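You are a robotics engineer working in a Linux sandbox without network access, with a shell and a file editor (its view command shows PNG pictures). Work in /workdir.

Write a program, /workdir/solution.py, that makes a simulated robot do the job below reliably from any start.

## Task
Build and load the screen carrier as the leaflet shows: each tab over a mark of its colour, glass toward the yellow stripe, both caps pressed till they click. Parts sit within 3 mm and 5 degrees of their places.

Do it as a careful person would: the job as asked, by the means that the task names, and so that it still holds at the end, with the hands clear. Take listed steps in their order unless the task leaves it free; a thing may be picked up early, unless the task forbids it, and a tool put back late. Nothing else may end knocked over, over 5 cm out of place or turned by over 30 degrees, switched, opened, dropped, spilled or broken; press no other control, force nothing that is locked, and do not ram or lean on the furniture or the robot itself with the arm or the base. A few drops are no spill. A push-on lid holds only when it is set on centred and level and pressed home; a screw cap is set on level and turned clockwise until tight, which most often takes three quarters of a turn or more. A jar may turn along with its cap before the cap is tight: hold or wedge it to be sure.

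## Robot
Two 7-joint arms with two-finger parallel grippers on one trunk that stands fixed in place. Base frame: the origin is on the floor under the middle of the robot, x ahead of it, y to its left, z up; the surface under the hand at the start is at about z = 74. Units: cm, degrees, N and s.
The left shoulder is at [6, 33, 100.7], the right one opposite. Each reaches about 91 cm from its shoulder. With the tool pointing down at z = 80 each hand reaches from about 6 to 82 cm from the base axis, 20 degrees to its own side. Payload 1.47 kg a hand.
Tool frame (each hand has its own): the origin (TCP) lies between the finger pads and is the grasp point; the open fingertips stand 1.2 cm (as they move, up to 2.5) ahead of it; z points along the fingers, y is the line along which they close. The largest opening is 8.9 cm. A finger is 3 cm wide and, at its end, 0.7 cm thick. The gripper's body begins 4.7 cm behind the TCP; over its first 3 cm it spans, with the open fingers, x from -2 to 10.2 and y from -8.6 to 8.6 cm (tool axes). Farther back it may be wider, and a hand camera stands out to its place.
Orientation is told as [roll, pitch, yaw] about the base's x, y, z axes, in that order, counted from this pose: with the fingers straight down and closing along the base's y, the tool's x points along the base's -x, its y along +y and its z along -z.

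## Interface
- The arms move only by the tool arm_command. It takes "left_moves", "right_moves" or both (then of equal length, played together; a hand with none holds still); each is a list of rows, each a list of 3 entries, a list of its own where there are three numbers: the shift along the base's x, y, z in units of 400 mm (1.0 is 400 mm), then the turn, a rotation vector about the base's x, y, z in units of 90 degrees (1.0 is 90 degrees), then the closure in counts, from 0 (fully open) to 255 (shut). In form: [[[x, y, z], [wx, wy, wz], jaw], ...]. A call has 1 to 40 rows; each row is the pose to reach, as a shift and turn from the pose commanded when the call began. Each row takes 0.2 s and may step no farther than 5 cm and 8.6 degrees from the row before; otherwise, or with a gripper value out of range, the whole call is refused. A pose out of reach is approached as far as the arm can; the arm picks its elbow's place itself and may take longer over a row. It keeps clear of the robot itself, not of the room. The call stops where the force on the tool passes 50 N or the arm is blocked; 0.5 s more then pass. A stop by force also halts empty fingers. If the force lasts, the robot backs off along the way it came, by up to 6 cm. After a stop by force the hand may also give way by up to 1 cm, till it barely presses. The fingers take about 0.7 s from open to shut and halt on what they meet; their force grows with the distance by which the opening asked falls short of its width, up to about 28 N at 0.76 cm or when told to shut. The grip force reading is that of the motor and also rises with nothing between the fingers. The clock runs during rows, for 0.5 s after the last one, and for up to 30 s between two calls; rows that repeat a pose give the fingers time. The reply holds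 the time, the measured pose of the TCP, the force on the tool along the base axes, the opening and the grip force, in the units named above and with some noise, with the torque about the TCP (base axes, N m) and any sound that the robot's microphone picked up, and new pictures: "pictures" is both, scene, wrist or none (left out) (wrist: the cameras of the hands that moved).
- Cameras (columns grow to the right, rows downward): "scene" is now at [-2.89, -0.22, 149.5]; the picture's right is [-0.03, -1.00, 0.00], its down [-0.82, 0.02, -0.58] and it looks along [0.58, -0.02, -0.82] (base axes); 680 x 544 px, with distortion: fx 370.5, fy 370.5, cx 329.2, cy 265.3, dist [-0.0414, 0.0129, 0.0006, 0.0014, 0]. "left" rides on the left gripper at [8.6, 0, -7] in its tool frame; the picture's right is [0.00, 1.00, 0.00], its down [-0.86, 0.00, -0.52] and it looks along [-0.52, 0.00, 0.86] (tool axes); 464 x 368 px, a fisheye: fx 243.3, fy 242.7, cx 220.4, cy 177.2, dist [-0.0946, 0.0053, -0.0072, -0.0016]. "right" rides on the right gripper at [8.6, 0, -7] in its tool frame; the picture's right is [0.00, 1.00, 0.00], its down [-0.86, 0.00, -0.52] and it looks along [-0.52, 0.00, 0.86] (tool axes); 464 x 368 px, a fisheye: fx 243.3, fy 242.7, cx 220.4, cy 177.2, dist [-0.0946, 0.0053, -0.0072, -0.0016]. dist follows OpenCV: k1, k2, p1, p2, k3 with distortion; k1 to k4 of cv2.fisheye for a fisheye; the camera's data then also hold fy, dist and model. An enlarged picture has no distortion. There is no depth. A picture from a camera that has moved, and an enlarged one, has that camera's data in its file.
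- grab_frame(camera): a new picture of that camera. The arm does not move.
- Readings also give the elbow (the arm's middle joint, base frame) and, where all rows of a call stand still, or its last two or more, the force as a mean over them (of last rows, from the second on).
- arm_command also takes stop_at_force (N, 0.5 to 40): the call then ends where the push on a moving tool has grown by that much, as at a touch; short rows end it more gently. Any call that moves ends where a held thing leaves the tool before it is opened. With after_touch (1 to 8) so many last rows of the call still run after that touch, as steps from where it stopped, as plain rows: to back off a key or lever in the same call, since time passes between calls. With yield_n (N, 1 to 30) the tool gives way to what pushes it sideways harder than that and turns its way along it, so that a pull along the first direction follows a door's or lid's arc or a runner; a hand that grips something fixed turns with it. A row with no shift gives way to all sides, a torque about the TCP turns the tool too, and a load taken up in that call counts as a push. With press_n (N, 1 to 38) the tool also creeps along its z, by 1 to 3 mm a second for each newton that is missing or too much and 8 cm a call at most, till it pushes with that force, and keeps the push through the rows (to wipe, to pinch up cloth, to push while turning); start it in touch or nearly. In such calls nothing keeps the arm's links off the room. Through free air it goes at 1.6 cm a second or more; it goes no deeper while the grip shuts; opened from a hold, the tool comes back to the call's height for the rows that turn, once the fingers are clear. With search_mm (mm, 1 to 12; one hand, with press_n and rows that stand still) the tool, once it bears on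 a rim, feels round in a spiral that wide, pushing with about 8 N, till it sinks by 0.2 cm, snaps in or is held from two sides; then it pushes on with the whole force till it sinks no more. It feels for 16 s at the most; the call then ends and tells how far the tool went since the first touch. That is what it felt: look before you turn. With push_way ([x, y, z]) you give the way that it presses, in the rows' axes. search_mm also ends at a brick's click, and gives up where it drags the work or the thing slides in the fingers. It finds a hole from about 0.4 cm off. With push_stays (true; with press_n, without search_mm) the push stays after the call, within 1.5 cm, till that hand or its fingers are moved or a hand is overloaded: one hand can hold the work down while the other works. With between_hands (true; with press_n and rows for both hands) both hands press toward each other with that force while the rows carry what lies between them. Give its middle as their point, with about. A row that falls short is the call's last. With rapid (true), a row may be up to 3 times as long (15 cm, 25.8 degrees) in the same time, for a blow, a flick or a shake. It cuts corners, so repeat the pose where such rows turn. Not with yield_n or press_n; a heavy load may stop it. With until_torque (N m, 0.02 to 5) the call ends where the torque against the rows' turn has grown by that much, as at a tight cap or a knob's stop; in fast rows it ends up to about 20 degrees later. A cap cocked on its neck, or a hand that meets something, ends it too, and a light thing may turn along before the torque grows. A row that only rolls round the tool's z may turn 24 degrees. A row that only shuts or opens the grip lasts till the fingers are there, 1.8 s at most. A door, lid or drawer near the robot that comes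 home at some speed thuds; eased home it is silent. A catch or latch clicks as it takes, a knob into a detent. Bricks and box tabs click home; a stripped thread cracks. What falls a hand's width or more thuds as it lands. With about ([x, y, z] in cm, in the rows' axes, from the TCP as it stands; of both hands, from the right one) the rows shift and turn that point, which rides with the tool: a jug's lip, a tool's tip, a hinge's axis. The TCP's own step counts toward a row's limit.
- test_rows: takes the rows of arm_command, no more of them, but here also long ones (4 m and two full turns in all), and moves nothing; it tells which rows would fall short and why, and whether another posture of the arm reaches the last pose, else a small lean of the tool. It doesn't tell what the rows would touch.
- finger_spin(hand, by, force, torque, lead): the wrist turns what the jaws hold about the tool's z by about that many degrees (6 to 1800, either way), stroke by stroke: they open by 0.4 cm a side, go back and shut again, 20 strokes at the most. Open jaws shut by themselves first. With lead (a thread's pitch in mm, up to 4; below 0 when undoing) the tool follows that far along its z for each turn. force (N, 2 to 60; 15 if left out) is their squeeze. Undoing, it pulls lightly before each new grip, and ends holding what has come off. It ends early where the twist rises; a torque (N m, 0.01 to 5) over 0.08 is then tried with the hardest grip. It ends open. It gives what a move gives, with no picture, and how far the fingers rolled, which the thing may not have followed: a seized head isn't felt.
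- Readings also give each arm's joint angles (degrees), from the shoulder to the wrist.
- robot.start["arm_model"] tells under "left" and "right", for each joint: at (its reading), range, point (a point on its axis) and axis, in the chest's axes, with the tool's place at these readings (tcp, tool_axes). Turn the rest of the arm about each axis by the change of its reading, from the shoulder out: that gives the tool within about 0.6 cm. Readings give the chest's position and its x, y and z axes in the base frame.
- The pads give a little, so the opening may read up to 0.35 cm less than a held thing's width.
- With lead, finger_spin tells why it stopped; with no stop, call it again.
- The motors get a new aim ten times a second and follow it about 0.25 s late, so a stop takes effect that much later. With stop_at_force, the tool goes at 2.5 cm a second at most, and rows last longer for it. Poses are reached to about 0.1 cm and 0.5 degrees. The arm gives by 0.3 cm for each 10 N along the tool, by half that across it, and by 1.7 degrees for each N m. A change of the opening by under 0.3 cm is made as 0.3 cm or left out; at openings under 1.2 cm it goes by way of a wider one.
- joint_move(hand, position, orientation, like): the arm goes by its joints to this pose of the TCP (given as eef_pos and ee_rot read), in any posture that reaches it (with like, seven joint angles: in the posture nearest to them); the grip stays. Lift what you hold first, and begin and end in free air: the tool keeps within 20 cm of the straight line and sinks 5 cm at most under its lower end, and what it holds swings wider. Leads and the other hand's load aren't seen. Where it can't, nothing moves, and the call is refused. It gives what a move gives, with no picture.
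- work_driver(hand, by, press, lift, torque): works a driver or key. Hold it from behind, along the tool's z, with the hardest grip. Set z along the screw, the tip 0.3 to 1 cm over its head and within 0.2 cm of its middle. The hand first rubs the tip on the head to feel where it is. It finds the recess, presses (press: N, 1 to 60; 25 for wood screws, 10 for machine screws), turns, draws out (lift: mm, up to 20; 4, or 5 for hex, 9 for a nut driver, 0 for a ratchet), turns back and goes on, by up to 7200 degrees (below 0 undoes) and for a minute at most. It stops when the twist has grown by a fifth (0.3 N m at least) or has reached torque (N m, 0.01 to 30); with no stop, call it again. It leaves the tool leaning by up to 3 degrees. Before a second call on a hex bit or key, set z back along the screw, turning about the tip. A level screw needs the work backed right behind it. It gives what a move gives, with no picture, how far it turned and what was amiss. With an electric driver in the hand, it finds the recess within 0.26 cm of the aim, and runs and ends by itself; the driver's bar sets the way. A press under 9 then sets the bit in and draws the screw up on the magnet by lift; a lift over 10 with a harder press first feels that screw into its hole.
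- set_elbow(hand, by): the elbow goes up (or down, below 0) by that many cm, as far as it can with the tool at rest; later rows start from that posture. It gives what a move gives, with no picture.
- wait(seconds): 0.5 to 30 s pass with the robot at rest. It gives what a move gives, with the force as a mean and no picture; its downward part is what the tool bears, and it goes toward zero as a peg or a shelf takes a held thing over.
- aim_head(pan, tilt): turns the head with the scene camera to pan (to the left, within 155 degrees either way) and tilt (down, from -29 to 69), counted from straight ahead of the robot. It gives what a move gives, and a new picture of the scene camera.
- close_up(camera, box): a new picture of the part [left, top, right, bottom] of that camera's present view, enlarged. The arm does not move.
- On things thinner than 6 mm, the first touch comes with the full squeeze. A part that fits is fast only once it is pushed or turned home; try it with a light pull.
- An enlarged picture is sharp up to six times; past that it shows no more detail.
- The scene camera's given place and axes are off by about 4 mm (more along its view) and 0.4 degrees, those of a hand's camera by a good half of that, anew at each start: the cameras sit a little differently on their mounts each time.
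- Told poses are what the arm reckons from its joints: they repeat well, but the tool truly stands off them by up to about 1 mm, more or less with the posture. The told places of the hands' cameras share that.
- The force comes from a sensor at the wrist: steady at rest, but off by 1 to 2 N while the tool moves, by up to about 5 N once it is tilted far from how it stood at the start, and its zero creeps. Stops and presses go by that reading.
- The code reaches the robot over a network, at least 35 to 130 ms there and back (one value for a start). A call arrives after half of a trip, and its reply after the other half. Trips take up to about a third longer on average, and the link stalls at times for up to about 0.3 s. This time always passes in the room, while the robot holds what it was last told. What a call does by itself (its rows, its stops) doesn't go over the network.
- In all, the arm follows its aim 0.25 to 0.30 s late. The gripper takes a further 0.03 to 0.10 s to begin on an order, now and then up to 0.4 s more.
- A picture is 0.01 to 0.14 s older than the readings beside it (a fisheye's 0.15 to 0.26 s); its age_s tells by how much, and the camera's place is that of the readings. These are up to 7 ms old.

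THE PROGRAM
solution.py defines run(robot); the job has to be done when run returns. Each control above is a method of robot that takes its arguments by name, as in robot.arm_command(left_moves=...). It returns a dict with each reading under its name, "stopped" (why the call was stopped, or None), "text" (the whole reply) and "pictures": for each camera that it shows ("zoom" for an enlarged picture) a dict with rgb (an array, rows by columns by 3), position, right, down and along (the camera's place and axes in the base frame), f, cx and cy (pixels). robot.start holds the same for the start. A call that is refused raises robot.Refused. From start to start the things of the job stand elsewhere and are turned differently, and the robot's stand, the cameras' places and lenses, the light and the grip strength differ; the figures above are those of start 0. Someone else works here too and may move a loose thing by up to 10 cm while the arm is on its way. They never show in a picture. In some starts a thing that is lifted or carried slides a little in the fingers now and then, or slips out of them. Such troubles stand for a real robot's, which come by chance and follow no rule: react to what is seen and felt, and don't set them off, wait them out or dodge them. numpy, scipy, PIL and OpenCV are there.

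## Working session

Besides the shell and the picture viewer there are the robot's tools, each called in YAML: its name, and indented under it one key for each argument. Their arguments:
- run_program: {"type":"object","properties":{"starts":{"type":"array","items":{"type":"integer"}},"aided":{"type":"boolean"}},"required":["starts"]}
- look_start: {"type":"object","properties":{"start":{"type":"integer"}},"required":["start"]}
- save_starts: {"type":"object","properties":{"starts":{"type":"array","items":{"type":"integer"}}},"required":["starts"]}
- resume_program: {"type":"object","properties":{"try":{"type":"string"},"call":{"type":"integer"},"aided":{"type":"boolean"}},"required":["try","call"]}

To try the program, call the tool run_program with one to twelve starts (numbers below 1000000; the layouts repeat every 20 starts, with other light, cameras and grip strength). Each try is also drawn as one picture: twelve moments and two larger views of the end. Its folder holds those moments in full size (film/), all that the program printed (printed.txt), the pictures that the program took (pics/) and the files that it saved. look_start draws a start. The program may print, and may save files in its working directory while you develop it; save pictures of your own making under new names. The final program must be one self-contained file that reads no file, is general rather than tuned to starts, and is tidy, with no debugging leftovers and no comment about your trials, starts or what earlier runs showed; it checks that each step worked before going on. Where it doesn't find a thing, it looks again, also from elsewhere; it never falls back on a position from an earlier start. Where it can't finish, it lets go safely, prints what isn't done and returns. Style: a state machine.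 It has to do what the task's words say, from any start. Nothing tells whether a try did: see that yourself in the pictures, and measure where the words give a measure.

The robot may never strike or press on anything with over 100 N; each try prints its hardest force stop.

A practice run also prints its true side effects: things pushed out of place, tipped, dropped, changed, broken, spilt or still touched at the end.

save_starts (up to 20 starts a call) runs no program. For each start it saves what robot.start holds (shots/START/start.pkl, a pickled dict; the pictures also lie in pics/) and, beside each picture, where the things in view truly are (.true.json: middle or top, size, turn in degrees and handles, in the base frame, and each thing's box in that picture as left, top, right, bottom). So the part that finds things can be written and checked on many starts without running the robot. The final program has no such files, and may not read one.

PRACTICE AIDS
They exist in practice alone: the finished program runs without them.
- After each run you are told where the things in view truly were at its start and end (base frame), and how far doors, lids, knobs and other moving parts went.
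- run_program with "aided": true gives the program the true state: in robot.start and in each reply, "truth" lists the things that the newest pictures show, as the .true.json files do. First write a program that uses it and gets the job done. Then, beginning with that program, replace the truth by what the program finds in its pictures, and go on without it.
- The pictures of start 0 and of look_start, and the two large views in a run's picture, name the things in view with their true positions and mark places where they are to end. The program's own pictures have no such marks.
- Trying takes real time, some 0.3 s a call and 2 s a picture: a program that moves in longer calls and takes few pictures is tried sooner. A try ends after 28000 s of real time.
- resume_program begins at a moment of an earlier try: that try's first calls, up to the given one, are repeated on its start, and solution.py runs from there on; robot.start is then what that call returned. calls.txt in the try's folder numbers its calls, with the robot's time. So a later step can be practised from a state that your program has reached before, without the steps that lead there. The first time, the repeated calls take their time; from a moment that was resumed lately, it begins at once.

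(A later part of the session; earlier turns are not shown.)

```bash
cd /workdir && cat src/g_job.py
```

```text
# ---------------------------------------------------------------- the job

VIEW_HEIGHT = TABLE + 15.2
OVER_A_HEAP = TABLE + 20.0
SAG = 2.5       # by so much a part may hang lower in the fingers than it was taken
STATIONS = [(0, 0, 90), (-10, 0, 90), (0, 10, 180), (0, -10, 180), (-10, 0, 270), (0, 0, 270)]
NUDGES = [(0.0, 0.0, 0.0), (0.0, 0.0, 0.0), (-0.2, 0.0, 0.0), (0.2, 0.0, 0.0), (0.0, 0.1, 0.0), (0.0, -0.1, 0.0),
          (0.0, 0.0, 0.5), (0.0, 0.0, -0.5), (0.2, 0.1, -0.5), (-0.2, -0.1, 0.5), (0.2, -0.1, -0.5), (-0.2, 0.1, 0.5),
          (0.0, 0.2, 0.0), (0.0, -0.2, 0.0), (0.4, 0.0, 0.0), (-0.4, 0.0, 0.0)]    # along, across, yaw


class Job:
    """The state machine. Each state is a method that returns the state to go on with."""

    def __init__(self, robot):
        self.link = Link(robot)
        self.arms = {hand: Arm(self.link, hand) for hand in SHOULDERS}
        self.bench = Bench()
        self.scene_correction = np.eye(4)
        self.arm = self.part = self.seat = self.plan = self.lean = self.way = self.push = self.berth = None
        self.span, self.drag = 0.0, np.zeros(3)
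        self.failures, self.tried = Counter(), []
        self.random = np.random.default_rng(0)

    def run(self):
        state = self.find_base
        while state:
            try:
                state = state()
            except Dropped:
                state = self.recover
            except (Trouble, self.link.robot.Refused) as trouble:
                state = self.give_up(trouble)

    def again(self, state, reason, limit=4):
        """Goes back to a state, unless the same thing has gone wrong too often in this step."""
        self.failures[reason] += 1
        if self.failures[reason] > limit:
            raise Trouble(reason)
        return state

    def use(self, hand, clear=CLEAR_HEIGHT):
        self.arms[other(hand)].park(clear)
        self.arm = self.arms[hand]

    @property
    def load(self):
        return self.arm and self.arm.load

    @property
    def meeting(self):
        """How far ahead a part is held up in the air: within easy reach, yet over the table."""
        return np.clip(self.bench.ahead, 48.0, 61.0)

    def check_hold(self):
        if self.arm.opening < self.span - 0.2 - 0.04 * self.span:
            raise Dropped

    # ------------------------------------------------------------ looking over the table

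    def head_view(self, points, pieces=1):
        """A picture from the head, enlarged to these points."""
        view = Picture(self.link.call("aim_head", pan=0.0, tilt=48.0)["pictures"]["scene"])
        pixels = view.project(points)
        (left, top), (right, bottom) = np.clip([pixels.min(0), pixels.max(0)], 0, view.rgb.shape[1::-1])
        cuts = np.linspace(left + 4, right - 4, pieces + 1)
        boxes = [[int(start - 4), int(top), int(end + 4), int(bottom)] for start, end in zip(cuts, cuts[1:])]
        picture = stitched([self.link.call("close_up", camera="scene", box=each)["pictures"]["zoom"] for each in boxes])
        picture.pose = picture.pose @ self.scene_correction
        return picture

    def overview(self, clear=CLEAR_HEIGHT):
        """The whole table, with both arms out of the way."""
        for arm in self.arms.values():
            arm.park(clear)
        return self.head_view([(30, 62, TABLE), (30, -62, TABLE), (105, 0, TABLE + 6)], 3)

    def views(self):
        """Pictures of the table: from the head, then from each hand at several places."""
        yield self.overview()
        if not self.load:
            for hand, shoulder in SHOULDERS.items():
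                self.use(hand)
                for x, y in ((70, 0.9), (62, 1.5), (45, 1.2), (45, 0.3), (66, 0.2)):
                    place = np.array([x, y * shoulder[1], TABLE + 24])
                    tool = frame(*place, bearing(place - shoulder) + 180, 20.0) @ DOWN
                    self.arm.travel(within_reach(hand, tool), opening=FULL_OPENING)
                    yield self.arm.look()

    def look_round(self, place, first, scale):
        """Pictures of a place on the table from four sides."""
        place = np.array([*place[:2], TABLE + 3.0])
        self.use(min(SHOULDERS, key=lambda hand: norm(SHOULDERS[hand] - place)), OVER_A_HEAP)
        arm, pictures = self.arm, []
        for side in range(first, 360, 90):
            eye = place + scale * (15.0 * direction(bearing(place - SHOULDERS[arm.hand]) + side) + (0.0, 0.0, 26.0))
            arm.travel(plan_view(arm.hand, eye, place, arm.pose, self.bench.obstacles()), FULL_OPENING, OVER_A_HEAP)
            pictures.append(arm.look())
        return pictures

    def find_base(self):
        for picture in self.views():
            if self.bench.find_base(picture, frame(*TABLE_MIDDLE), (30, 45), range(0, 360, 3)):
                return self.calibrate if not self.bench.built and not self.load else self.align
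        raise Trouble("the base is not to be seen")

    def calibrate(self):
        """Each hand sees the base from several sides, which tells how the cameras sit on their mounts."""
        bench = self.bench
        for hand, shoulder in SHOULDERS.items():
            self.use(hand)
            middle, sights = frame(*bench.base[:2, 3], VIEW_HEIGHT, bearing(bench.base[:3, 3] - shoulder)), []
            for out, aside, roll in STATIONS:
                tool = middle @ frame(out, aside, 0.0, roll) @ frame(x=3.0) @ DOWN
                self.arm.travel(within_reach(hand, tool, 63.0), opening=FULL_OPENING)
                sights.append(look_for(self.arm.look(), BASE.patches, BASE.edges, bench.base, 3.0, range(-4, 5),
                                       (0.5, 0.5, 0.3, 2.0, 0.5, 0.5)))
            solution = all(sights) and hand_eye([each.matches[0] for each in sights], levelled(sights[-1].pose, TABLE))
            if not solution:
                return self.again(self.find_base, "the hands do not see the base where it should be")
            bench.base, correction = solution
            self.arm.camera_correction = self.arm.camera_correction @ correction
        return self.arrange

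    def arrange(self):
        """Lines the head's camera up with the hands, and decides whether the base must come nearer."""
        bench, picture = self.bench, self.overview()
        seen = look_for(picture, BASE.patches, BASE.edges, bench.base, 3.5, range(-3, 4), FROM_AFAR, 0.3)
        if not seen:
            return self.again(self.find_base, "the head does not see the base where it should be")
        correction = inverse(picture.pose) @ bench.base @ inverse(seen.pose) @ picture.pose
        self.scene_correction, picture.pose = self.scene_correction @ correction, picture.pose @ correction
        bench.take_stock(picture)
        self.drag = plan_drag(bench.holder, bench.screens()) if bench.screens() else np.zeros(3)
        parts = [Part(part.kind, shifted(part.pose, self.drag * part.kind.is_screen)) for part in bench.loose]
        self.berth = plan_berth(picture, bench.base, parts, bench.todo)
        return self.choose

    def survey(self):
        """Looks for the parts that the next step needs. One that is nowhere to be seen may have fallen over."""
        bench, kind = self.bench, self.seat.kind
        for picture in self.views():
            bench.take_stock(picture)
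            if bench.missing(kind) <= 0:
                return self.choose
        self.part = next((part for part in bench.vacant if part.kind is kind), Part(kind, frame(*TABLE_MIDDLE)))
        bench.loose.append(self.part)
        bench.vacant.clear()
        return self.again(self.recover, f"a {kind.name} is not to be seen")

    # ------------------------------------------------------------ taking a part

    def choose(self):
        """Picks the part, the hand and the grip for the leaflet's next step."""
        bench = self.bench
        if not bench.todo:
            return self.finish
        self.seat, kind = bench.todo[0], bench.todo[0].kind
        parts = [part for part in bench.loose if part.kind is kind]
        if self.drag.any():
            self.part, self.plan = plan_drag_grip(bench.screens())
        elif bench.missing(kind) > 0:
            return self.survey
        elif not bench.built:
            self.part, self.seat, self.plan = plan_first_panel(parts, bench.todo[:2], bench.base, self.berth)
        else:
            seats = [Part(kind, bench.base @ step.pose) for step in bench.todo if step.kind is kind]
            things = bench.fixtures() + bench.loose if kind in (BAR, CAP) else ()
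            self.part, _, self.plan = plan_kind(parts, seats, things, bench.standing_screens())[0]
        if self.plan.cost >= IMPOSSIBLE:
            return self.recover
        self.use(self.plan.hand)
        return self.find_screen if self.part.kind.is_screen else self.find_part

    def afresh(self, reason):
        """Goes for a part again. If that has not helped twice, it may no longer stand as it should."""
        if self.failures[reason] >= 2 and not self.drag.any():
            return self.again(self.recover, reason, 6)
        if self.part.kind.is_screen:
            self.bench.find_holder(self.overview())
        return self.again(self.choose, reason, 6)

    def view_from(self, tool):
        return within_reach(self.arm.hand, raised(tool, max(0.0, VIEW_HEIGHT - tool[2, 3])))

    def beside(self, tool):
        """A screen is seen from beside its plane, where its tab shows its face."""
        aside = tool[:3, 1] * np.sign(tool[:3, 1] @ (SHOULDERS[self.arm.hand] - tool[:3, 3]))
        return shifted(tool, 6 * aside - 3 * tool[:3, 0])

    def find_part(self):
        self.arm.travel(self.view_from(self.part.pose @ self.plan.grip), opening=FULL_OPENING)
        self.lean, before, reason = np.zeros(3), self.part.pose, f"the {self.part.kind.name} is not where it was seen"
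        if not self.bench.follow_part(self.arm.look(), self.part):
            self.bench.forget(self.part)
            return self.again(self.survey, reason, 6)
        moved = mismatch(self.part.kind, before, self.part.pose) > 1.8
        return self.again(self.choose, reason, 6) if moved else self.grasp

    def find_screen(self):
        view = self.view_from(self.beside(self.part.pose @ self.plan.grip))
        self.arm.travel(view, opening=self.part.kind.openings[0])
        self.lean = self.bench.follow_screen(self.arm.look(), self.part)
        return self.afresh(f"the {self.part.kind.name} is not where it was seen") if self.lean is None else self.grasp

    def grasp(self):
        arm, kind = self.arm, self.part.kind
        tool = self.part.pose @ self.plan.grip
        above = within_reach(arm.hand, raised(shifted(tool, self.lean), self.plan.depth + 1.0))
        arm.grip(kind.openings[0])
        arm.travel(above)
        arm.settle(above)
        blocked = arm.feel(shifted(tool, self.lean), force=6.0)
        if blocked and kind.is_screen:      # narrower and over the slot, the fingers pass a leaning neighbour
            arm.grip(0.8, by=(0.0, 0.0, 0.1) - self.lean)
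            blocked, self.lean = arm.feel(tool, force=6.0), np.zeros(3)
        if not blocked:
            arm.grip(0.0, by=-self.lean)
        if blocked or not arm.pinches(kind.size[1]):
            arm.grip(kind.openings[0])
            arm.move(above)
            return self.afresh(f"the fingers miss the {kind.name}")
        if self.drag.any():
            return self.drag_holder
        x, _, z, _, pitch, _ = unframe(inverse(arm.pose) @ tool)
        arm.load, self.span = Part(kind, frame(x, 0.0, z, pitch=pitch) @ inverse(self.plan.seat_grip)), kind.size[1]
        arm.move(within_reach(arm.hand, raised(arm.aim, 2.0)), pace=0.7, rest=0)
        return self.align

    def drag_holder(self):
        """Draws the holder nearer by its nearest screen, so that the farthest comes within reach."""
        arm, start = self.arm, self.arm.pose
        arm.feel(shifted(arm.aim, self.drag), force=14.0, pace=0.4)
        moved = (arm.pose - start)[:3, 3] * (1, 1, 0)
        arm.grip(self.part.kind.openings[0], by=(arm.pose - arm.aim)[:3, 3])
        arm.move(raised(arm.aim, 5.0), pace=1.0, rest=0)
        self.bench.place_holder(shifted(self.bench.holder, moved))
        self.drag = np.zeros(3)
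        return self.choose

    # ------------------------------------------------------------ setting it in

    def align(self):
        """Holds the part over its seat, and sees both in one picture."""
        arm, bench, kind = self.arm, self.bench, self.seat.kind
        height = kind.entry + HOVER + {CAP: 2.0, RAIL: 5.0 * bench.panels_lean}.get(kind, 0.0)
        view = raised(bench.base @ self.seat.pose @ inverse(arm.load.pose), height)
        if kind is BAR:
            view = shifted(view, 3.5 * view[:3, 1])
        arm.travel(within_reach(arm.hand, raised(view, SAG)))
        self.check_hold()
        if arm.move(within_reach(arm.hand, view), pace=0.5, stop_at_force=4.5):
            return self.again(self.inspect, f"the {kind.name} slides in the fingers")
        picture = arm.look()
        before, arm.load.pose = arm.load.pose, see_load(picture, kind, arm.pose, arm.load.pose)
        if mismatch(kind, before, arm.load.pose) > 1.0:
            return self.again(self.inspect, f"the {kind.name} slides in the fingers")
        picture = picture.behind(boxes_of([arm.load], arm.pose))
        if not bench.follow_base(picture, bench.base):
            return self.again(self.find_base, "the carrier is not where it was seen")
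        self.way = bench.way_in(picture, self.seat)
        return self.insert

    def insert(self):
        arm, kind, target = self.arm, self.seat.kind, self.way[-1]
        reason = f"the {kind.name} does not go in"
        along, across, yaw = NUDGES[self.failures[reason] % len(NUDGES)]
        nudge = target @ frame(along, across, 0.0, yaw) @ inverse(target)
        above, *way, home = [nudge @ pose @ inverse(arm.load.pose) for pose in self.way]
        arm.move(above, pace=1.5)
        arm.settle(above)
        arm.feel(*way, raised(home, -0.3), force=4.5 if kind.is_screen else 10.0, pace=0.35)
        if kind.is_screen:
            self.ease_in(way, home)
        if kind is CAP and 0.4 < (arm.pose - home)[2, 3] < 1.5:
            arm.move(arm.aim, press_n=10.0, search_mm=4.0, push_way=[0.0, 0.0, -1.0])
        if (arm.pose - home)[2, 3] < 0.2 + 0.3 * kind.entry:
            return self.slide_base if kind is PANEL and distance(self.bench.base, self.berth) > 2.0 else self.release
        arm.move(raised(arm.aim, (above - arm.aim)[2, 3]), pace=1.0)
        doubtful = self.failures[reason] % 4 == 2
        reassess = self.gauge if kind is CAP else self.inspect
        return self.again(reassess if doubtful else self.align, reason, 2 * len(NUDGES))

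    def ease_in(self, way, home):
        """Goes on with a screen that has only met the wall of its slot early, or rubs in both slots."""
        arm, along = self.arm, self.way[-1][:3, 0]
        if 4.0 < (arm.pose - home)[2, 3] < 5.4:
            foot = arm.load.pose @ frame(z=-arm.load.kind.size[2])
            early = np.clip(((arm.pose - way[1]) @ foot)[:3, 3] @ along, -0.35, 0.0) * along
            rest = [shifted(pose, early) for pose in way[2:]]
            arm.feel(*rest, shifted(raised(home, -0.3), early / 2), force=4.5, pace=0.35)
        short = (arm.pose - home)[2, 3]
        if 1.0 < short < 4.0:
            arm.feel(raised(arm.aim, -short), force=9.0)

    def gauge(self):
        """Touches the bar with the cap, to feel how far it has slid down between the fingers."""
        arm = self.arm
        inward = -3.5 * np.sign(self.seat.pose[0, 3]) * self.bench.base[:3, 0]
        on_bar = shifted(self.way[-1], inward) @ inverse(arm.load.pose)
        arm.move(raised(arm.aim, 1.0), raised(on_bar, (arm.aim - on_bar)[2, 3] + 1.0), pace=1.0)
        if arm.feel(raised(on_bar, -1.0), force=3.0, pace=0.2):
            arm.load.pose = inverse(raised(on_bar, (arm.pose - on_bar)[2, 3])) @ on_bar @ arm.load.pose
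        return self.align

    def slide_base(self):
        """Draws the base to its berth by the panel in its groove; step by step, for a steady pull jams it."""
        arm, bench, start = self.arm, self.bench, self.arm.pose
        slide = (self.berth - bench.base)[:3, 3]
        with suppress(Dropped):
            for pose in glide(start, shifted(start, slide + 0.3 * unit(slide)), 0.5):
                if arm.move(raised(pose, 0.1), rest=0) or norm(arm.force) > 14.0:
                    break
        moved = (arm.pose - start)[:3, 3] * (1, 1, 0) - 0.15 * unit(slide)
        arm.move(shifted(start, moved))
        bench.base, self.way = shifted(bench.base, moved), [shifted(pose, moved) for pose in self.way]
        return self.release

    def release(self):
        arm, kind, u = self.arm, self.seat.kind, self.seat.pose[0, 3]
        beside_rail = kind.is_screen and abs(u) > SLOTS[-2] + 1.0
        away = -0.2 * np.sign(u) * beside_rail * self.bench.base[:3, 0]
        self.part.pose, arm.load = self.way[-1], None
        arm.grip(kind.openings[1], by=(arm.pose - arm.aim)[:3, 3] + away)
        arm.move(within_reach(arm.hand, raised(arm.aim, kind.depth + 1.0)), pace=1.0, rest=0)
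        return self.check

    def check(self):
        """Sees from above that the part sits in its place."""
        arm, bench, kind = self.arm, self.bench, self.seat.kind
        view = raised(arm.aim, 3.0)
        if kind.is_screen or kind is RAIL:
            arm.travel(self.view_from(self.beside(view)))
        else:
            arm.travel(self.view_from(view), FULL_OPENING)
        return self.secure if bench.sits(arm.look(), self.seat) else self.recover

    def secure(self):
        """A cap is pushed down its pin with the shut fingertips till it clicks."""
        if self.seat.kind is not CAP or "snap" in self.link.sounds:
            return self.tick_off
        hand, tool = plan_press(self.part.pose, self.arm.hand, self.arm.pose)
        self.use(hand)
        arm = self.arm
        arm.travel(raised(tool, 1.0), opening=0.0)
        arm.feel(raised(tool, -0.6), force=6.0)
        for _ in range(9):
            deeper = shifted(arm.aim, (*(tool - arm.pose)[:2, 3], -0.5))
            if "snap" in self.link.sounds or arm.force[2] > 42.0 or arm.move(deeper, pace=0.3, rest=0):
                break
        arm.move(raised(tool, 1.0), pace=0.7, rest=0)
        return self.check if "snap" in self.link.sounds else self.again(self.check, "the cap does not click", 3)

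    def tick_off(self):
        self.bench.fill(self.seat, self.part)
        self.failures, self.tried, self.link.sounds = Counter(), [], []
        return self.choose

    # ------------------------------------------------------------ getting a part back

    def recover(self):
        """Looks from all sides for a part that has left the fingers or does not sit as it should."""
        bench, part, kind = self.bench, self.part, self.part.kind
        expected = [part.pose, bench.base @ self.seat.pose]
        if self.load:
            expected.insert(0, self.arm.pose @ self.load.pose)
            self.arm.load = None
        pictures, searched, place, things = [], [], expected[0], bench.surroundings(part)
        scale, on_the_spot = (0.55, int(distance(place, expected[-1]) < 3.0)) if kind is CAP else (1.0, 2)
        for attempt in range(6):
            if attempt >= on_the_spot:
                place = spot(self.overview(OVER_A_HEAP), kind, expected, things, searched[-3:], self.random)
            searched.append(place)
            pictures = pictures[-4:] + self.look_round(place[:3, 3], 45 - 45 * (attempt % 2), scale)
            sight = locate(pictures, kind, [place, *expected], things, self.random, 24.0 * scale ** 2)
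            if not sight or sight.support < SURE or merit_of(sight) < 0.8:
                continue
            if bench.is_seated(laid_flat(kind, sight.pose), self.seat):
                part.pose = sight.pose
                return self.secure
            if merit_of(sight) > 1.5 and (kind is not CAP or sight.support > 0.68):
                part.pose = laid_flat(kind, sight.pose)
                if kind is CAP and stands_free(part, things):
                    part.pose = levelled(part.pose, TABLE + kind.rest)
                    return self.again(self.choose, "the cap cannot be put on")
                return self.again(self.salvage, f"the {kind.name} cannot be taken up again", 10)
        bench.forget(part)
        return self.again(self.survey, f"the {kind.name} is lost from sight", 1)

    def salvage(self):
        """Takes the part up as it lies, and draws it clear."""
        part, kind, things = self.part, self.part.kind, self.bench.surroundings(self.part)
        goal = self.bench.goal(self.seat)
        hand, grip = plan_salvage(goal, part.pose, boxes_of(things), self.tried)
        worth = grip.costs + 2.5 * len(self.tried) - 5.0
        self.push = kind is not CAP and plan_push(goal, part, things, self.tried, worth)
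        if self.push:
            return self.push_free
        if grip.costs >= IMPOSSIBLE:
            raise Trouble(f"the {kind.name} lies out of reach")
        tool, self.span = part.pose @ grip.tools, grip.spans
        self.tried.append(tool)
        arm = self.approach(hand, tool @ frame(z=-5.0), grip.openings)
        if self.take(arm, tool, grip):
            arm.load = Part(kind, pinched(kind, inverse(arm.pose) @ part.pose, self.span))
            if any(self.draw_out(ways_out(arm, self.span, things)[choice]) for choice in (0, 3, 6, 9)):
                self.tried = []
                return self.stand_cap if kind is CAP else self.inspect
            part.pose, arm.load = arm.pose @ arm.load.pose, None
        arm.grip(grip.openings)
        arm.feel(arm.aim @ frame(z=-5.0), force=9.0)
        return self.recover

    def approach(self, hand, tool, opening):
        """Brings a hand to a pose near the fallen part, which may stand higher than all else."""
        clear = max(CLEAR_HEIGHT, corners_of(boxes_of([self.part]))[:, 2].max() + 2.0)
        self.use(hand, clear)
        self.arm.travel(tool, opening, clear)
        return self.arm

    def draw_out(self, shifts):
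        """Tells whether the load came all the way without catching on something."""
        for shift in shifts:
            if self.arm.feel(shifted(self.arm.aim, shift), force=7.0):
                self.arm.move(shifted(self.arm.aim, -0.5 * unit(shift)))
                return False
        return True

    def push_free(self):
        """The fingers push the part along its length, out of the place that hems it in."""
        push, self.tried = self.push, [self.push.tool]
        on_table = corners_of(boxes_of([self.part]))[:, 2].max() < TABLE + BASE_SIZE[2]
        arm = self.approach(push.hand, raised(push.tool, 4.0), push.opening)
        arm.settle(arm.aim)
        if arm.feel(raised(push.tool, -1.0 if on_table else -0.4), force=3.5, pace=0.3) and not on_table:
            arm.move(raised(arm.aim, 0.1), rest=0)
        start = arm.pose
        if (start - push.tool)[2, 3] < 1.0:
            arm.feel(shifted(arm.aim, push.shift + unit(push.shift)), force=7.0 if on_table else 2.0, pace=0.3)
            self.part.pose = shifted(self.part.pose, (arm.pose - start)[:3, 3])
        arm.feel(shifted(arm.aim, -0.6 * unit(push.shift)), raised(arm.aim, 3.0), force=9.0)
        self.bench.find_base(self.overview(OVER_A_HEAP), self.bench.base, 6.0, range(-15, 16, 3))
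        return self.recover

    def stand_cap(self):
        """A cap is set down on the table, as upright as the grip allows, to be taken afresh."""
        self.set_down(righting(inverse(self.load.pose)[None])[0][0])
        return self.recover

    @staticmethod
    def take(arm, tool, grip):
        """Feels its way in along the fingers and shuts them. Tells whether they hold the part."""
        arm.settle(arm.aim)
        growth = fingertip(grip.spans) - fingertip(grip.openings)
        touched = arm.feel(tool @ frame(z=1.5 * growth), force=3.5, pace=0.4)
        short = (tool - arm.pose)[:3, 3] @ tool[:3, 2]
        if short > 0.7:
            return False
        arm.grip(0.0, by=-tool[:3, 2] * growth * (0.7 if touched else 1.0))
        return arm.pinches(grip.spans, 0.9)

    def inspect(self):
        """Shows the part to the head from both sides, to see how it sits between the fingers."""
        arm, kind, views = self.arm, self.part.kind, []
        tools = [frame(self.meeting, 0.3 * SHOULDERS[arm.hand][1], MEETING_HEIGHT, yaw) @ DOWN for yaw in (-90, 90)]
        for tool in sorted(tools, key=lambda tool: abs(posture(arm.hand, tool)[2] - arm.roll)):
            arm.travel(arm.lifted(tool, CLEAR_HEIGHT))
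            self.check_hold()
            room = [(pose, low - 3.0, high + 3.0) for pose, low, high in boxes_of([arm.load], arm.pose)]
            picture = self.head_view(corners_of(room))
            views.append(clues_in_hand(picture, arm.pose, self.span, self.bench.surroundings(self.part)))
        if not arm.pinches(self.span):
            arm.load.pose = see_wedged(views, arm.load, self.random)
            return self.hand_over
        flips = list(zip(*(see_in_hand(view, arm.load) for view in views)))
        sights = max(flips, key=lambda flip: sum(map(merit_of, flip)) + (flip is flips[0]))
        least = max(0.4, 0.75 * max(sight.support for sight in sights))
        seen = [sight.pose for sight in sights if sight.support > least] or [arm.load.pose]
        held = pinched(kind, halfway(seen[0], seen[-1]), self.span)
        holds = np.array([held @ frame(yaw=turn) for turn in kind.turns])
        goal = self.bench.goal(self.seat)
        costs = goal.directly(arm.hand, inverse(holds))
        arm.load.pose = holds[costs.argmin()]
        return self.align if costs.min() < goal.least_cost + HANDOVER else self.hand_over

    def hand_over(self):
        """The other hand takes the part by a better grip."""
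        giver, taker, kind = self.arm, self.arms[other(self.arm.hand)], self.part.kind
        grip, pose = plan_handover(self.bench.goal(self.seat), giver.hand, giver.load, self.span, self.meeting)
        if grip.costs >= IMPOSSIBLE:
            raise Trouble(f"the {kind.name} cannot be turned the right way")
        giver.travel(pose @ inverse(giver.load.pose))
        tool = giver.pose @ giver.load.pose @ grip.tools
        taker.travel(tool @ frame(z=-12.0), grip.openings)
        self.check_hold()
        if self.take(taker, tool, grip):
            taker.load = Part(kind, pinched(kind, inverse(taker.pose) @ giver.pose @ giver.load.pose, grip.spans))
            giver.load, self.arm, free, opening, self.span = None, taker, giver, self.span + 2.0, grip.spans
        else:
            free, opening = taker, grip.openings
        free.grip(opening)
        free.move(free.aim @ frame(z=-12.0), pace=1.5)
        free.park()
        return self.again(self.inspect, f"the hands cannot pass the {kind.name} on", 8)

    # ------------------------------------------------------------ the end

    def set_down(self, attitude):
        """Lays the load on a free spot of the table, with the tool in this attitude."""
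        arm = self.arm
        tool = plan_set_down(arm, attitude, self.bench.surroundings(self.part)[1:], self.bench.ahead)
        arm.travel(raised(tool, SAG + 0.5))
        arm.feel(raised(tool, -1.0), force=3.0, pace=0.12)
        self.part.pose, arm.load = arm.pose @ arm.load.pose, None
        arm.grip(self.span + 2.0)
        arm.move(arm.aim @ frame(z=-5.0), pace=1.0)

    def give_up(self, trouble):
        """Lets go safely and tells what is left to do."""
        print(f"Stopped because {trouble}. Not done:", ", ".join(step.kind.name for step in self.bench.todo))
        with suppress(Trouble, Dropped, self.link.robot.Refused):
            if self.load:
                self.set_down(DOWN)
        for arm in self.arms.values():
            with suppress(Trouble, Dropped, self.link.robot.Refused):
                arm.park(OVER_A_HEAP)

    def finish(self):
        for arm in self.arms.values():
            arm.park()
        print("The carrier is built and loaded.")


def run(robot):
    Job(robot).run()
```

```bash
cd /workdir && cat src/b_vision.py src/b_volume.py
```

```text
# ---------------------------------------------------------------- pictures

HUES = {"red": (358, 9), "orange": (18, 10), "yellow": (49, 13), "green": (136, 30),
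        "blue": (219, 14), "purple": (269, 20)}
CONTRASTS = {"red": (1, -0.6, -0.4), "orange": (1, 0, -0.9), "yellow": (0.5, 0.5, -0.7),
             "green": (-0.7, 1, -0.3), "blue": (-0.7, 0, 1), "purple": (0.3, -1, 0.8),
             "black": (-1, -1, -1), "white": (1, 1, 1), "plain": (1, 1, 1), "grey": (0, 0, 0), "any": (0, 0, 0)}


def ramp(values, low, high):
    return np.clip((values - low) / (high - low), 0.0, 1.0)


def lookup(image, pixels):
    """The image's values at these fractional pixels (an array of rows of pixels)."""
    pixels = pixels.astype(np.float32)
    return cv2.remap(image, pixels[..., 0], pixels[..., 1], cv2.INTER_LINEAR,
                     borderMode=cv2.BORDER_REPLICATE)


def pierce(eye, rays, pose, low, high):
    """How far from the eye each ray enters the box; infinite if it misses."""
    start, rays = carry(inverse(pose), eye), rays @ pose[:3, :3] + 1e-9
    near, far = (low - start) / rays, (high - start) / rays
    enter, leave = np.minimum(near, far).max(-1), np.maximum(near, far).min(-1)
    return np.where((enter < leave) & (leave > 0), enter, np.inf)


class Picture:
    """A fisheye or undistorted picture, with the camera's pose and the boxes that block its view."""

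    def __init__(self, data, correction=np.eye(4)):
        self.rgb = data["rgb"].astype(np.float32)
        self.focal = np.array([data["f"], data.get("fy", data["f"])])
        self.centre = np.array([data["cx"], data["cy"]])
        self.fisheye = data["dist"] if data.get("model") == "fisheye" else None
        told = np.eye(4)
        told[:3] = np.array([data[key] for key in ("right", "down", "along", "position")]).T
        self.pose = told @ correction
        self.blockers = []
        self.tints = {}

    def behind(self, boxes):
        """The same picture, with these further boxes known to block the view."""
        picture = copy.copy(self)
        picture.blockers = self.blockers + boxes
        return picture

    def project(self, points, pose=None):
        x, y, z = np.moveaxis(carry(inverse(self.pose if pose is None else pose), points), -1, 0)
        radius = np.sqrt(x * x + y * y) + 1e-9
        scale = 1 / np.maximum(z, 1e-3) if self.fisheye is None else self.bent(np.arctan2(radius, z)) / radius
        return np.stack([x * scale * self.focal[0] + self.centre[0], y * scale * self.focal[1] + self.centre[1]], -1)

    def bent(self, angle):
        return angle * np.polyval([*self.fisheye[::-1], 1.0], angle * angle)

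    def rays(self, pixels):
        flat = (pixels - self.centre) / self.focal
        radius, angles = np.linalg.norm(flat, axis=-1, keepdims=True), np.linspace(0.0, 1.1, 200)
        angle = np.arctan(radius) if self.fisheye is None else np.interp(radius, self.bent(angles), angles)
        return np.concatenate([unit(flat) * np.sin(angle), np.cos(angle)], axis=-1) @ self.pose[:3, :3].T

    def sees(self, points):
        eye, pixels = self.pose[:3, 3], self.project(points)
        rays, depth = unit(points - eye), np.linalg.norm(points - eye, axis=-1)
        seen = np.all((pixels > 3) & (pixels < np.array(self.rgb.shape[1::-1]) - 4), axis=-1)
        if self.fisheye is not None:
            seen &= rays @ self.pose[:3, 2] > np.cos(np.radians(54.0))
        for blocker in self.blockers:
            seen &= pierce(eye, rays, *blocker) > depth - 0.3
        return seen

    def tint(self, name):
        """For each pixel, from 0 to 1, how much it has of this colour."""
        if name not in self.tints:
            smooth = cv2.GaussianBlur(self.rgb, (0, 0), 0.8)
            hue, saturation, value = cv2.split(cv2.cvtColor(smooth / 255, cv2.COLOR_RGB2HSV))
            if name in HUES:
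                middle, width = HUES[name]
                tint = (ramp(np.abs(wrap(hue - middle)), 1.6 * width, width)
                        * ramp(saturation, 0.28, 0.42) * ramp(saturation * value, 0.04, 0.08))
            elif name == "plain":
                tint = ramp(sum(map(self.tint, ("table", *HUES))), 1.0, 0.0)
            elif name == "black":
                tint = self.tint("dim") * self.tint("plain")
            else:
                tint = self.neutral_tint(name, smooth + 1, (saturation < 0.35) & (value > 0.25))
            self.tints[name] = tint.astype(np.float32)
        return self.tints[name]

    @staticmethod
    def neutral_tint(name, rgb, pale):
        """Greys are told apart by how their brightness and blueness differ from the table's."""
        logs = np.log(rgb)
        bright = logs.mean(-1)
        blue = cv2.GaussianBlur(logs[..., 2] - logs[..., :2].mean(-1), (0, 0), 1.0)
        table = pale & (blue < np.percentile(blue[pale], 15) + 0.04)
        blue = blue - np.median(blue[table])
        table = pale & (np.abs(blue) < 0.05)
        level = np.median(bright[table])
        table &= bright > level - 0.55
        nearby = cv2.GaussianBlur(np.float32(table), (0, 0), 25) + 1e-3
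        bright = bright - level - cv2.GaussianBlur(np.float32(table * (bright - level)), (0, 0), 25) / nearby
        return {"table": ramp(np.abs(blue), 0.11, 0.06) * ramp(np.abs(bright + 0.1), 0.45, 0.3),
                "grey": ramp(np.abs(blue - 0.2), 0.13, 0.08) * ramp(np.abs(bright + 0.15), 0.55, 0.4),
                "white": ramp(bright, 0.07, 0.17),
                "dim": ramp(bright, -0.15, -0.4),
                "dark": ramp(bright, -0.4, -0.65)}[name]


def stitched(zooms):
    """One picture from enlarged parts of the same view."""
    focal = zooms[0]["f"]
    spans = [(-np.array([zoom["cx"], zoom["cy"]]) * focal / zoom["f"],
              np.array(zoom["rgb"].shape[1::-1]) * focal / zoom["f"]) for zoom in zooms]
    first = np.min([corner for corner, _ in spans], axis=0)
    width, height = (np.max([corner + size for corner, size in spans], axis=0) - first).astype(int)
    rgb = np.zeros((height, width, 3), np.uint8)
    for zoom, (corner, _) in zip(zooms, spans):
        placement = np.c_[np.eye(2) * focal / zoom["f"], corner - first]
        cv2.warpAffine(zoom["rgb"], placement, (width, height), rgb, borderMode=cv2.BORDER_TRANSPARENT)
    return Picture({**zooms[0], "rgb": rgb, "cx": -first[0], "cy": -first[1]})


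# ---------------------------------------------------------------- searching by colour

def patch(tint, weight, xs, ys, zs):
    """Points that should show this colour (weight over 0) or should not (under 0)."""
    points = np.array(list(itertools.product(*map(np.atleast_1d, (xs, ys, zs)))), float)
    return tint, weight / len(points), points


def search(picture, patches, centre, reach, headings, cell, count=1, apart=(2.0, 2.0), least=0.35):
    """The level poses near the centre at which the patches agree best with the picture.

    Returns up to count pairs of a score (1 is full agreement) and a pose, the best first.
    """
    margin = int(max(np.linalg.norm(points[:, :2], axis=1).max() for *_, points in patches) / cell) + 2
    nx, ny = (np.broadcast_to(reach, 2) / cell).astype(int)
    grid = np.stack(np.meshgrid(np.arange(-nx - margin, nx + margin + 1),
                                np.arange(-ny - margin, ny + margin + 1), [0], indexing="ij"), -1)
    grid = grid[:, :, 0] * cell + centre
    layers = {}
    for height in {point[2] for *_, points in patches for point in points}:
        plane = grid + (0, 0, height)
        pixels, seen = picture.project(plane), picture.sees(plane)
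        for tint in {tint for tint, _, points in patches if height in points[:, 2]}:
            layer = np.float32((2 * lookup(picture.tint(tint), pixels) - 1) * seen)
            layers[tint, height] = cv2.GaussianBlur(layer, (0, 0), 0.6)
    best = np.full((2 * nx + 1, 2 * ny + 1), -np.inf, np.float32)
    turns = np.zeros_like(best)
    for yaw in headings:
        score = np.zeros_like(best)
        for tint, weight, points in patches:
            total = np.zeros_like(best)
            cells = np.round(carry(frame(yaw=yaw), points)[:, :2] / cell).astype(int) + margin
            for (i, j), height in zip(cells, points[:, 2]):
                total += layers[tint, height][i:i + 2 * nx + 1, j:j + 2 * ny + 1]
            score += weight * total
        turns[score > best] = yaw
        best = np.maximum(best, score)
    best = best / sum(abs(weight) * len(points) for _, weight, points in patches)
    best += 0.05 * cv2.GaussianBlur(best, (0, 0), 2.0)
    places, found = grid[margin:-margin, margin:-margin], []
    while len(found) < count and best.max() > least:
        peak = np.unravel_index(best.argmax(), best.shape)
        found.append((float(best[peak]), frame(*places[peak], turns[peak])))
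        best[np.all(np.abs(carry(inverse(found[-1][1]), places)[..., :2]) < apart, axis=-1)] = -np.inf
    return found


def along_lines(picture, pose, length, width, turns):
    """The level pose, turned so that its x lies along the long lines that the picture shows round it."""
    grid = np.stack(np.meshgrid(np.arange(-length / 2, length / 2, 0.4),
                                np.arange(-width / 2, width / 2, 0.05), [0.0]), -1)[:, :, 0]

    def sharpness(turn):
        points = carry(pose @ frame(yaw=turn), grid)
        steps = np.diff(lookup(picture.rgb, picture.project(points)).sum(-1), axis=0)
        return np.sum(np.mean(steps * picture.sees(points)[1:], axis=1) ** 2)

    return pose @ frame(yaw=max(turns, key=sharpness))


# ---------------------------------------------------------------- fitting edges

def edge(start, end, contrast, wall=True, spacing=0.4, normal=(0, 0, 1)):
    """Samples of an edge that has its face on the left, seen against the face's normal.

    Each row holds a point, the edge's direction, the way out of the face, the normal, the colour by
    which the face differs from what lies beyond, and whether a wall falls away from the edge.
    """
    start, end = np.array(start, float), np.array(end, float)
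    count = max(2, int(np.linalg.norm(end - start) / spacing))
    along = unit(end - start)
    rest = [*along, *unit(np.cross(along, normal)), *normal, *unit(CONTRASTS[contrast]), wall]
    return np.array([[*(start + (end - start) * (k + 0.5) / count), *rest] for k in range(count)])


def outline(corners, contrast, **options):
    return np.vstack([edge(start, end, contrast, **options)
                      for start, end in zip(corners, [*corners[1:], corners[0]])])


def rectangle(x, y, z, length, width):
    return [(x + i * length / 2, y + j * width / 2, z) for i, j in ((-1, -1), (1, -1), (1, 1), (-1, 1))]


def circle(x, y, z, radius, sides=12):
    return [np.array([x, y, z]) + direction(360 * k / sides) * radius * 1.015 for k in range(sides)]


def moved_edges(edges, pose):
    vectors = edges[:, 3:12].reshape(-1, 3, 3) @ pose[:3, :3].T
    return np.c_[carry(pose, edges[:, :3]), vectors.reshape(-1, 9), edges[:, 12:]]


@dataclass
class Matches:
    """Edge points of a model, and the lines in a picture on which they were found."""
    picture: Picture
    points: np.ndarray
    pixels: np.ndarray
    normals: np.ndarray
    expected: int

    def misses(self, pose, camera=None):
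        return np.sum((self.picture.project(carry(pose, self.points), camera) - self.pixels)
                      * self.normals, axis=1)


def clean(edges, eye):
    """Which edge points have their face toward the eye, and no wall in sight to be taken for them."""
    sight = edges[:, :3] - eye
    return (dot(sight, edges[:, 9:12]) < 0) & (dot(sight, edges[:, 6:9]) * edges[:, 15] >= 0)


def match_edges(picture, edges, pose, reach):
    """Looks for each visible edge point within reach (cm) of where the pose puts it."""
    placed = moved_edges(edges, pose)
    usable = clean(placed, picture.pose[:3, 3]) & picture.sees(placed[:, :3])
    edges, placed = edges[usable], placed[usable]
    if not len(edges):
        return Matches(picture, np.zeros((0, 3)), np.zeros((0, 2)), np.zeros((0, 2)), 0)
    pixels = picture.project(placed[:, :3])
    tangents = unit(picture.project(placed[:, :3] + 0.01 * placed[:, 3:6]) - pixels)
    normals = tangents[:, ::-1] * (1, -1)
    outward = picture.project(placed[:, :3] + 0.01 * placed[:, 6:9]) - pixels
    normals *= np.sign(np.sum(normals * outward, axis=1, keepdims=True))
    span = np.maximum(2.5, reach * picture.focal[0] / norm(placed[:, :3] - picture.pose[:3, 3]))[:, None]
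    offsets = np.arange(-np.ceil(span.max()) - 2, np.ceil(span.max()) + 2.1, 0.5)
    lines = pixels[:, None] + offsets[:, None] * normals[:, None]
    profile = sum(lookup(picture.rgb, lines + k * tangents[:, None]) for k in (-1, 0, 1)) / 3
    slope = -2 * ndimage.gaussian_filter1d(profile, 1.5, axis=1, order=1)
    contrast = placed[:, None, 12:15]
    strength = np.where(contrast.any(axis=2), np.sum(slope * contrast, axis=2), np.linalg.norm(slope, axis=2))
    peaks = (strength == ndimage.maximum_filter1d(strength, 3, axis=1)) & (np.abs(offsets) <= span)
    merit = peaks * (strength > 2.5) * np.sqrt(np.abs(strength)) * np.exp(-(offsets / span) ** 2)
    rows = np.flatnonzero(merit.max(axis=1) > 0)
    at = merit[rows].argmax(axis=1)
    before, top, after = (strength[rows, at + k] for k in (-1, 0, 1))
    found = offsets[at] + 0.25 * (after - before) / np.maximum(2 * top - before - after, 1e-6)
    return Matches(picture, edges[rows, :3], pixels[rows] + found[:, None] * normals[rows],
                   normals[rows], len(edges))


def adjust(misses, values, freedom, softness):
    """Robust least squares. freedom says how far each value may stray from zero."""
    freedom = np.array(freedom, float)
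    free = np.flatnonzero(freedom)
    values = np.array(values, float)
    for _ in range(3):
        now = misses(values)
        slopes = np.array([(misses(values + 1e-3 * np.eye(len(values))[k]) - now) / 1e-3 for k in free]).T
        step = np.zeros(len(free))
        for _ in range(6):
            weighted = slopes.T / (1 + ((now + slopes @ step) / softness) ** 2) ** 2 / softness ** 2
            step = -np.linalg.solve(weighted @ slopes + np.diag(freedom[free] ** -2),
                                    weighted @ now + values[free] / freedom[free] ** 2)
        values[free] += step
    return values


@dataclass
class Fit:
    pose: np.ndarray
    support: float      # the share of the visible edge points that were found in their places
    visible: int
    matches: list


def fit(pictures, edges, guess, freedom, reach=0.4):
    """Moves the pose until the edges lie on those of the pictures.

    freedom holds the leeway for x, y, z, yaw, pitch and roll in the thing's own frame.
    """
    def misses(values):
        return np.concatenate([each.misses(guess @ frame(*values)) for each in matches])

    values = np.zeros(6)
    for share in (1.0, 1.0, 0.5, 0.25, 0.1, 0.1):
        matches = [match_edges(picture, edges, guess @ frame(*values), reach * share) for picture in pictures]
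        visible = sum(each.expected for each in matches)
        if len(misses(values)) < 8:
            return Fit(guess, 0.0, visible, matches)
        values = adjust(misses, values, freedom, max(0.8, 1.5 * np.percentile(np.abs(misses(values)), 75)))
    return Fit(guess @ frame(*values), np.sum(np.abs(misses(values)) < 1.0) / visible, visible, matches)


def hand_eye(views, guess):
    """The true pose of a level thing and the camera's correction, from its matches in several views.

    Returns None if the views do not agree.
    """
    def misses(values):
        return np.concatenate([view.misses(guess @ frame(*values[6:]), view.picture.pose @ frame(*values[:6]))
                               for view in views])

    values = np.zeros(12)
    for softness in (5.0, 0.8):
        values = adjust(misses, values, (0.3, 0.3, 0.3, 0.35, 0.35, 0.35, 0.5, 0.5, 0, 3.0, 0, 0), softness)
    if np.percentile(np.abs(misses(values)), 80) > 1.0:
        return None
    return guess @ frame(*values[6:]), frame(*values[:6])


# ---------------------------------------------------------------- bodies that may lie any way round

TINTS = [*HUES, "black", "plain", "grey", "white"]
LOOKALIKES = {"black": ["plain"], "plain": ["black", "grey", "white"],
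              "grey": ["plain", "white", "black"], "white": ["plain", "grey"]}


def block(tint, xs, ys, zs):
    """A coloured box, from its extents along the three axes."""
    return tint, *np.array([xs, ys, zs], float).T


def buried(points, blocks):
    return np.any([np.all((points > low) & (points < high), axis=-1) for _, low, high in blocks], axis=0)


def faces(blocks):
    """The colour, centre, normal and two half sides of each face that is more than a line."""
    for (tint, low, high), axis, side in itertools.product(blocks, range(3), (-1, 1)):
        out, first, second = np.roll(np.diag(high - low) / 2, -axis, axis=0)
        if min(first.sum(), second.sum()) > 0.06:
            yield tint, (low + high) / 2 + side * out, side * unit(out), first, side * second


def skin_of(blocks, spacing=0.35):
    """Samples of a body's surface. Each row holds a point, its normal, its area and its colour."""
    rows = []
    for tint, centre, normal, *sides in faces(blocks):
        counts = np.ceil(2 * np.linalg.norm(sides, axis=1) / spacing)
        shares = list(itertools.product(*((2 * np.arange(count) + 1) / count - 1 for count in counts)))
        points, area = centre + np.array(shares) @ sides, 4 * np.linalg.norm(np.cross(*sides)) / len(shares)
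        bare = ~buried(points + 0.005 * normal, blocks)
        rows += [[*point, *normal, area, TINTS.index(tint)] for point in points[bare]]
    return np.array(rows)


def contour_of(blocks):
    """The edges of a body's faces, for fitting from any side."""
    rows = []
    for tint, centre, normal, *sides in faces(blocks):
        edges = outline(centre + np.array([(-1, -1), (1, -1), (1, 1), (-1, 1)]) @ sides, tint, normal=normal)
        points, out = edges[:, :3], 0.005 * edges[:, 6:9]
        alike = [each for each in blocks if each[0] == tint]
        beneath, beyond = points + out - 0.05 * normal, points + out - 0.005 * normal
        edges[:, 15] = ~buried(beneath, blocks)
        rows.append(edges[~buried(points - out + 0.005 * normal, blocks) & ~buried(beyond, alike)])
    return np.vstack(rows)


def corners_of(boxes):
    return np.vstack([carry(pose, list(itertools.product(*zip(low, high)))) for pose, low, high in boxes])


def overlap(boxes, obstacles, margin=0.0):
    """How deep the boxes get into the obstacles and the margin round them, in all.

    Each is a pose with two corners. The boxes may have many poses each, and there is a sum for each of them.
    """
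    total = np.zeros(boxes[0][0].shape[:-2])
    for (poses, low, high), (pose, other_low, other_high) in itertools.product(boxes, obstacles):
        local, half, other_half = inverse(pose) @ poses, (high - low) / 2, (other_high - other_low) / 2
        offset = carry(local, [low + half]).reshape(*total.shape, 3) - other_low - other_half
        near = np.all(np.abs(offset) < other_half + np.abs(local[..., :3, :3]) @ half + margin, axis=-1)
        if near.any():
            turns = local[near][:, :3, :3]
            own = np.swapaxes(turns, 1, 2)
            crossed = [unit(np.cross(own, axis) + 1e-6) for axis in np.eye(3)]
            axes = np.concatenate([own, np.broadcast_to(np.eye(3), own.shape), *crossed], axis=1)
            gaps = np.abs(dot(axes, offset[near][:, None])) - np.abs(axes @ turns) @ half - np.abs(axes) @ other_half
            total[near] += np.maximum(0.0, margin - gaps.max(axis=1))
    return total


class Clues:
    """What a picture shows beyond the known blocks: for each colour, from -1 (not here) to 1 (here, and new)."""

    def __init__(self, picture, known):
        self.picture, self.eye = picture, picture.pose[:3, 3]
        size = picture.rgb.shape[1::-1]
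        step = picture.focal[0] / 100
        rays = picture.rays(np.stack(np.meshgrid(*(np.arange(step / 2, side, step) for side in size)), -1))
        depths = np.array([pierce(self.eye, rays, pose, low, high) for pose, _, low, high in known])
        shown = np.array([tint for _, tint, _, _ in known])[depths.argmin(axis=0)]
        seen = picture.sees(self.eye + 20.0 * rays)

        def full(layer):
            return cv2.resize(np.float32(layer), size, interpolation=cv2.INTER_NEAREST)

        def explained(tint):
            return full(ndimage.maximum_filter(np.isin(shown, [tint, "any", *LOOKALIKES.get(tint, [])]), 5))

        self.depth = full(ndimage.minimum_filter(np.where(seen, depths.min(axis=0), 0.0), 2))
        self.gains = np.array([picture.tint(tint) * (2 - explained(tint)) - 1 for tint in TINTS])
        logs = cv2.GaussianBlur(np.log(picture.rgb + 25), (0, 0), 0.8)
        slopes = np.gradient(logs, axis=1) + 1j * np.gradient(logs, axis=0)
        grain = np.sum(slopes ** 2, axis=2) / (np.sum(np.abs(slopes) ** 2, axis=2) + 0.003)
        self.grain = ndimage.gaussian_filter(grain, 1.2)    # each edge's normal, with its angle doubled

    def find(self, points):
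        """The points' pixels, their rows and columns, and whether they are in open view."""
        pixels = self.picture.project(points)
        cells = tuple(np.clip(pixels[..., 1 - k] + 0.5, 0, self.depth.shape[k] - 1).astype(int) for k in (0, 1))
        return pixels, cells, norm(points - self.eye) < self.depth[cells] + 0.8

    def gain(self, points, tints):
        _, cells, in_view = self.find(points)
        return self.gains[(tints, *cells)] * in_view

    def colours(self, poses, skin, strictness):
        """For each pose, the area of the skin that the picture bears out, less that which it denies."""
        facing = np.maximum(0.0, dot(unit(carry(inverse(poses), [self.eye]) - skin[:, :3]), skin[:, 3:6]))
        gains = self.gain(carry(poses, skin[:, :3]), skin[:, 7].astype(int))
        return (np.maximum(-strictness, gains) * facing) @ skin[:, 6]

    def lines(self, poses, edges):
        """For each pose, the share of the edges that run along edges of the picture."""
        pixels, cells, in_view = self.find(carry(poses, edges[:, :3]))
        along = unit(self.picture.project(carry(poses, edges[:, :3] + 0.1 * edges[:, 3:6])) - pixels) @ (1, -1j)
        usable = clean(edges, carry(inverse(poses), [self.eye])) & in_view
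        return np.mean(-(self.grain[cells] * along ** 2).real * usable, axis=1)
```

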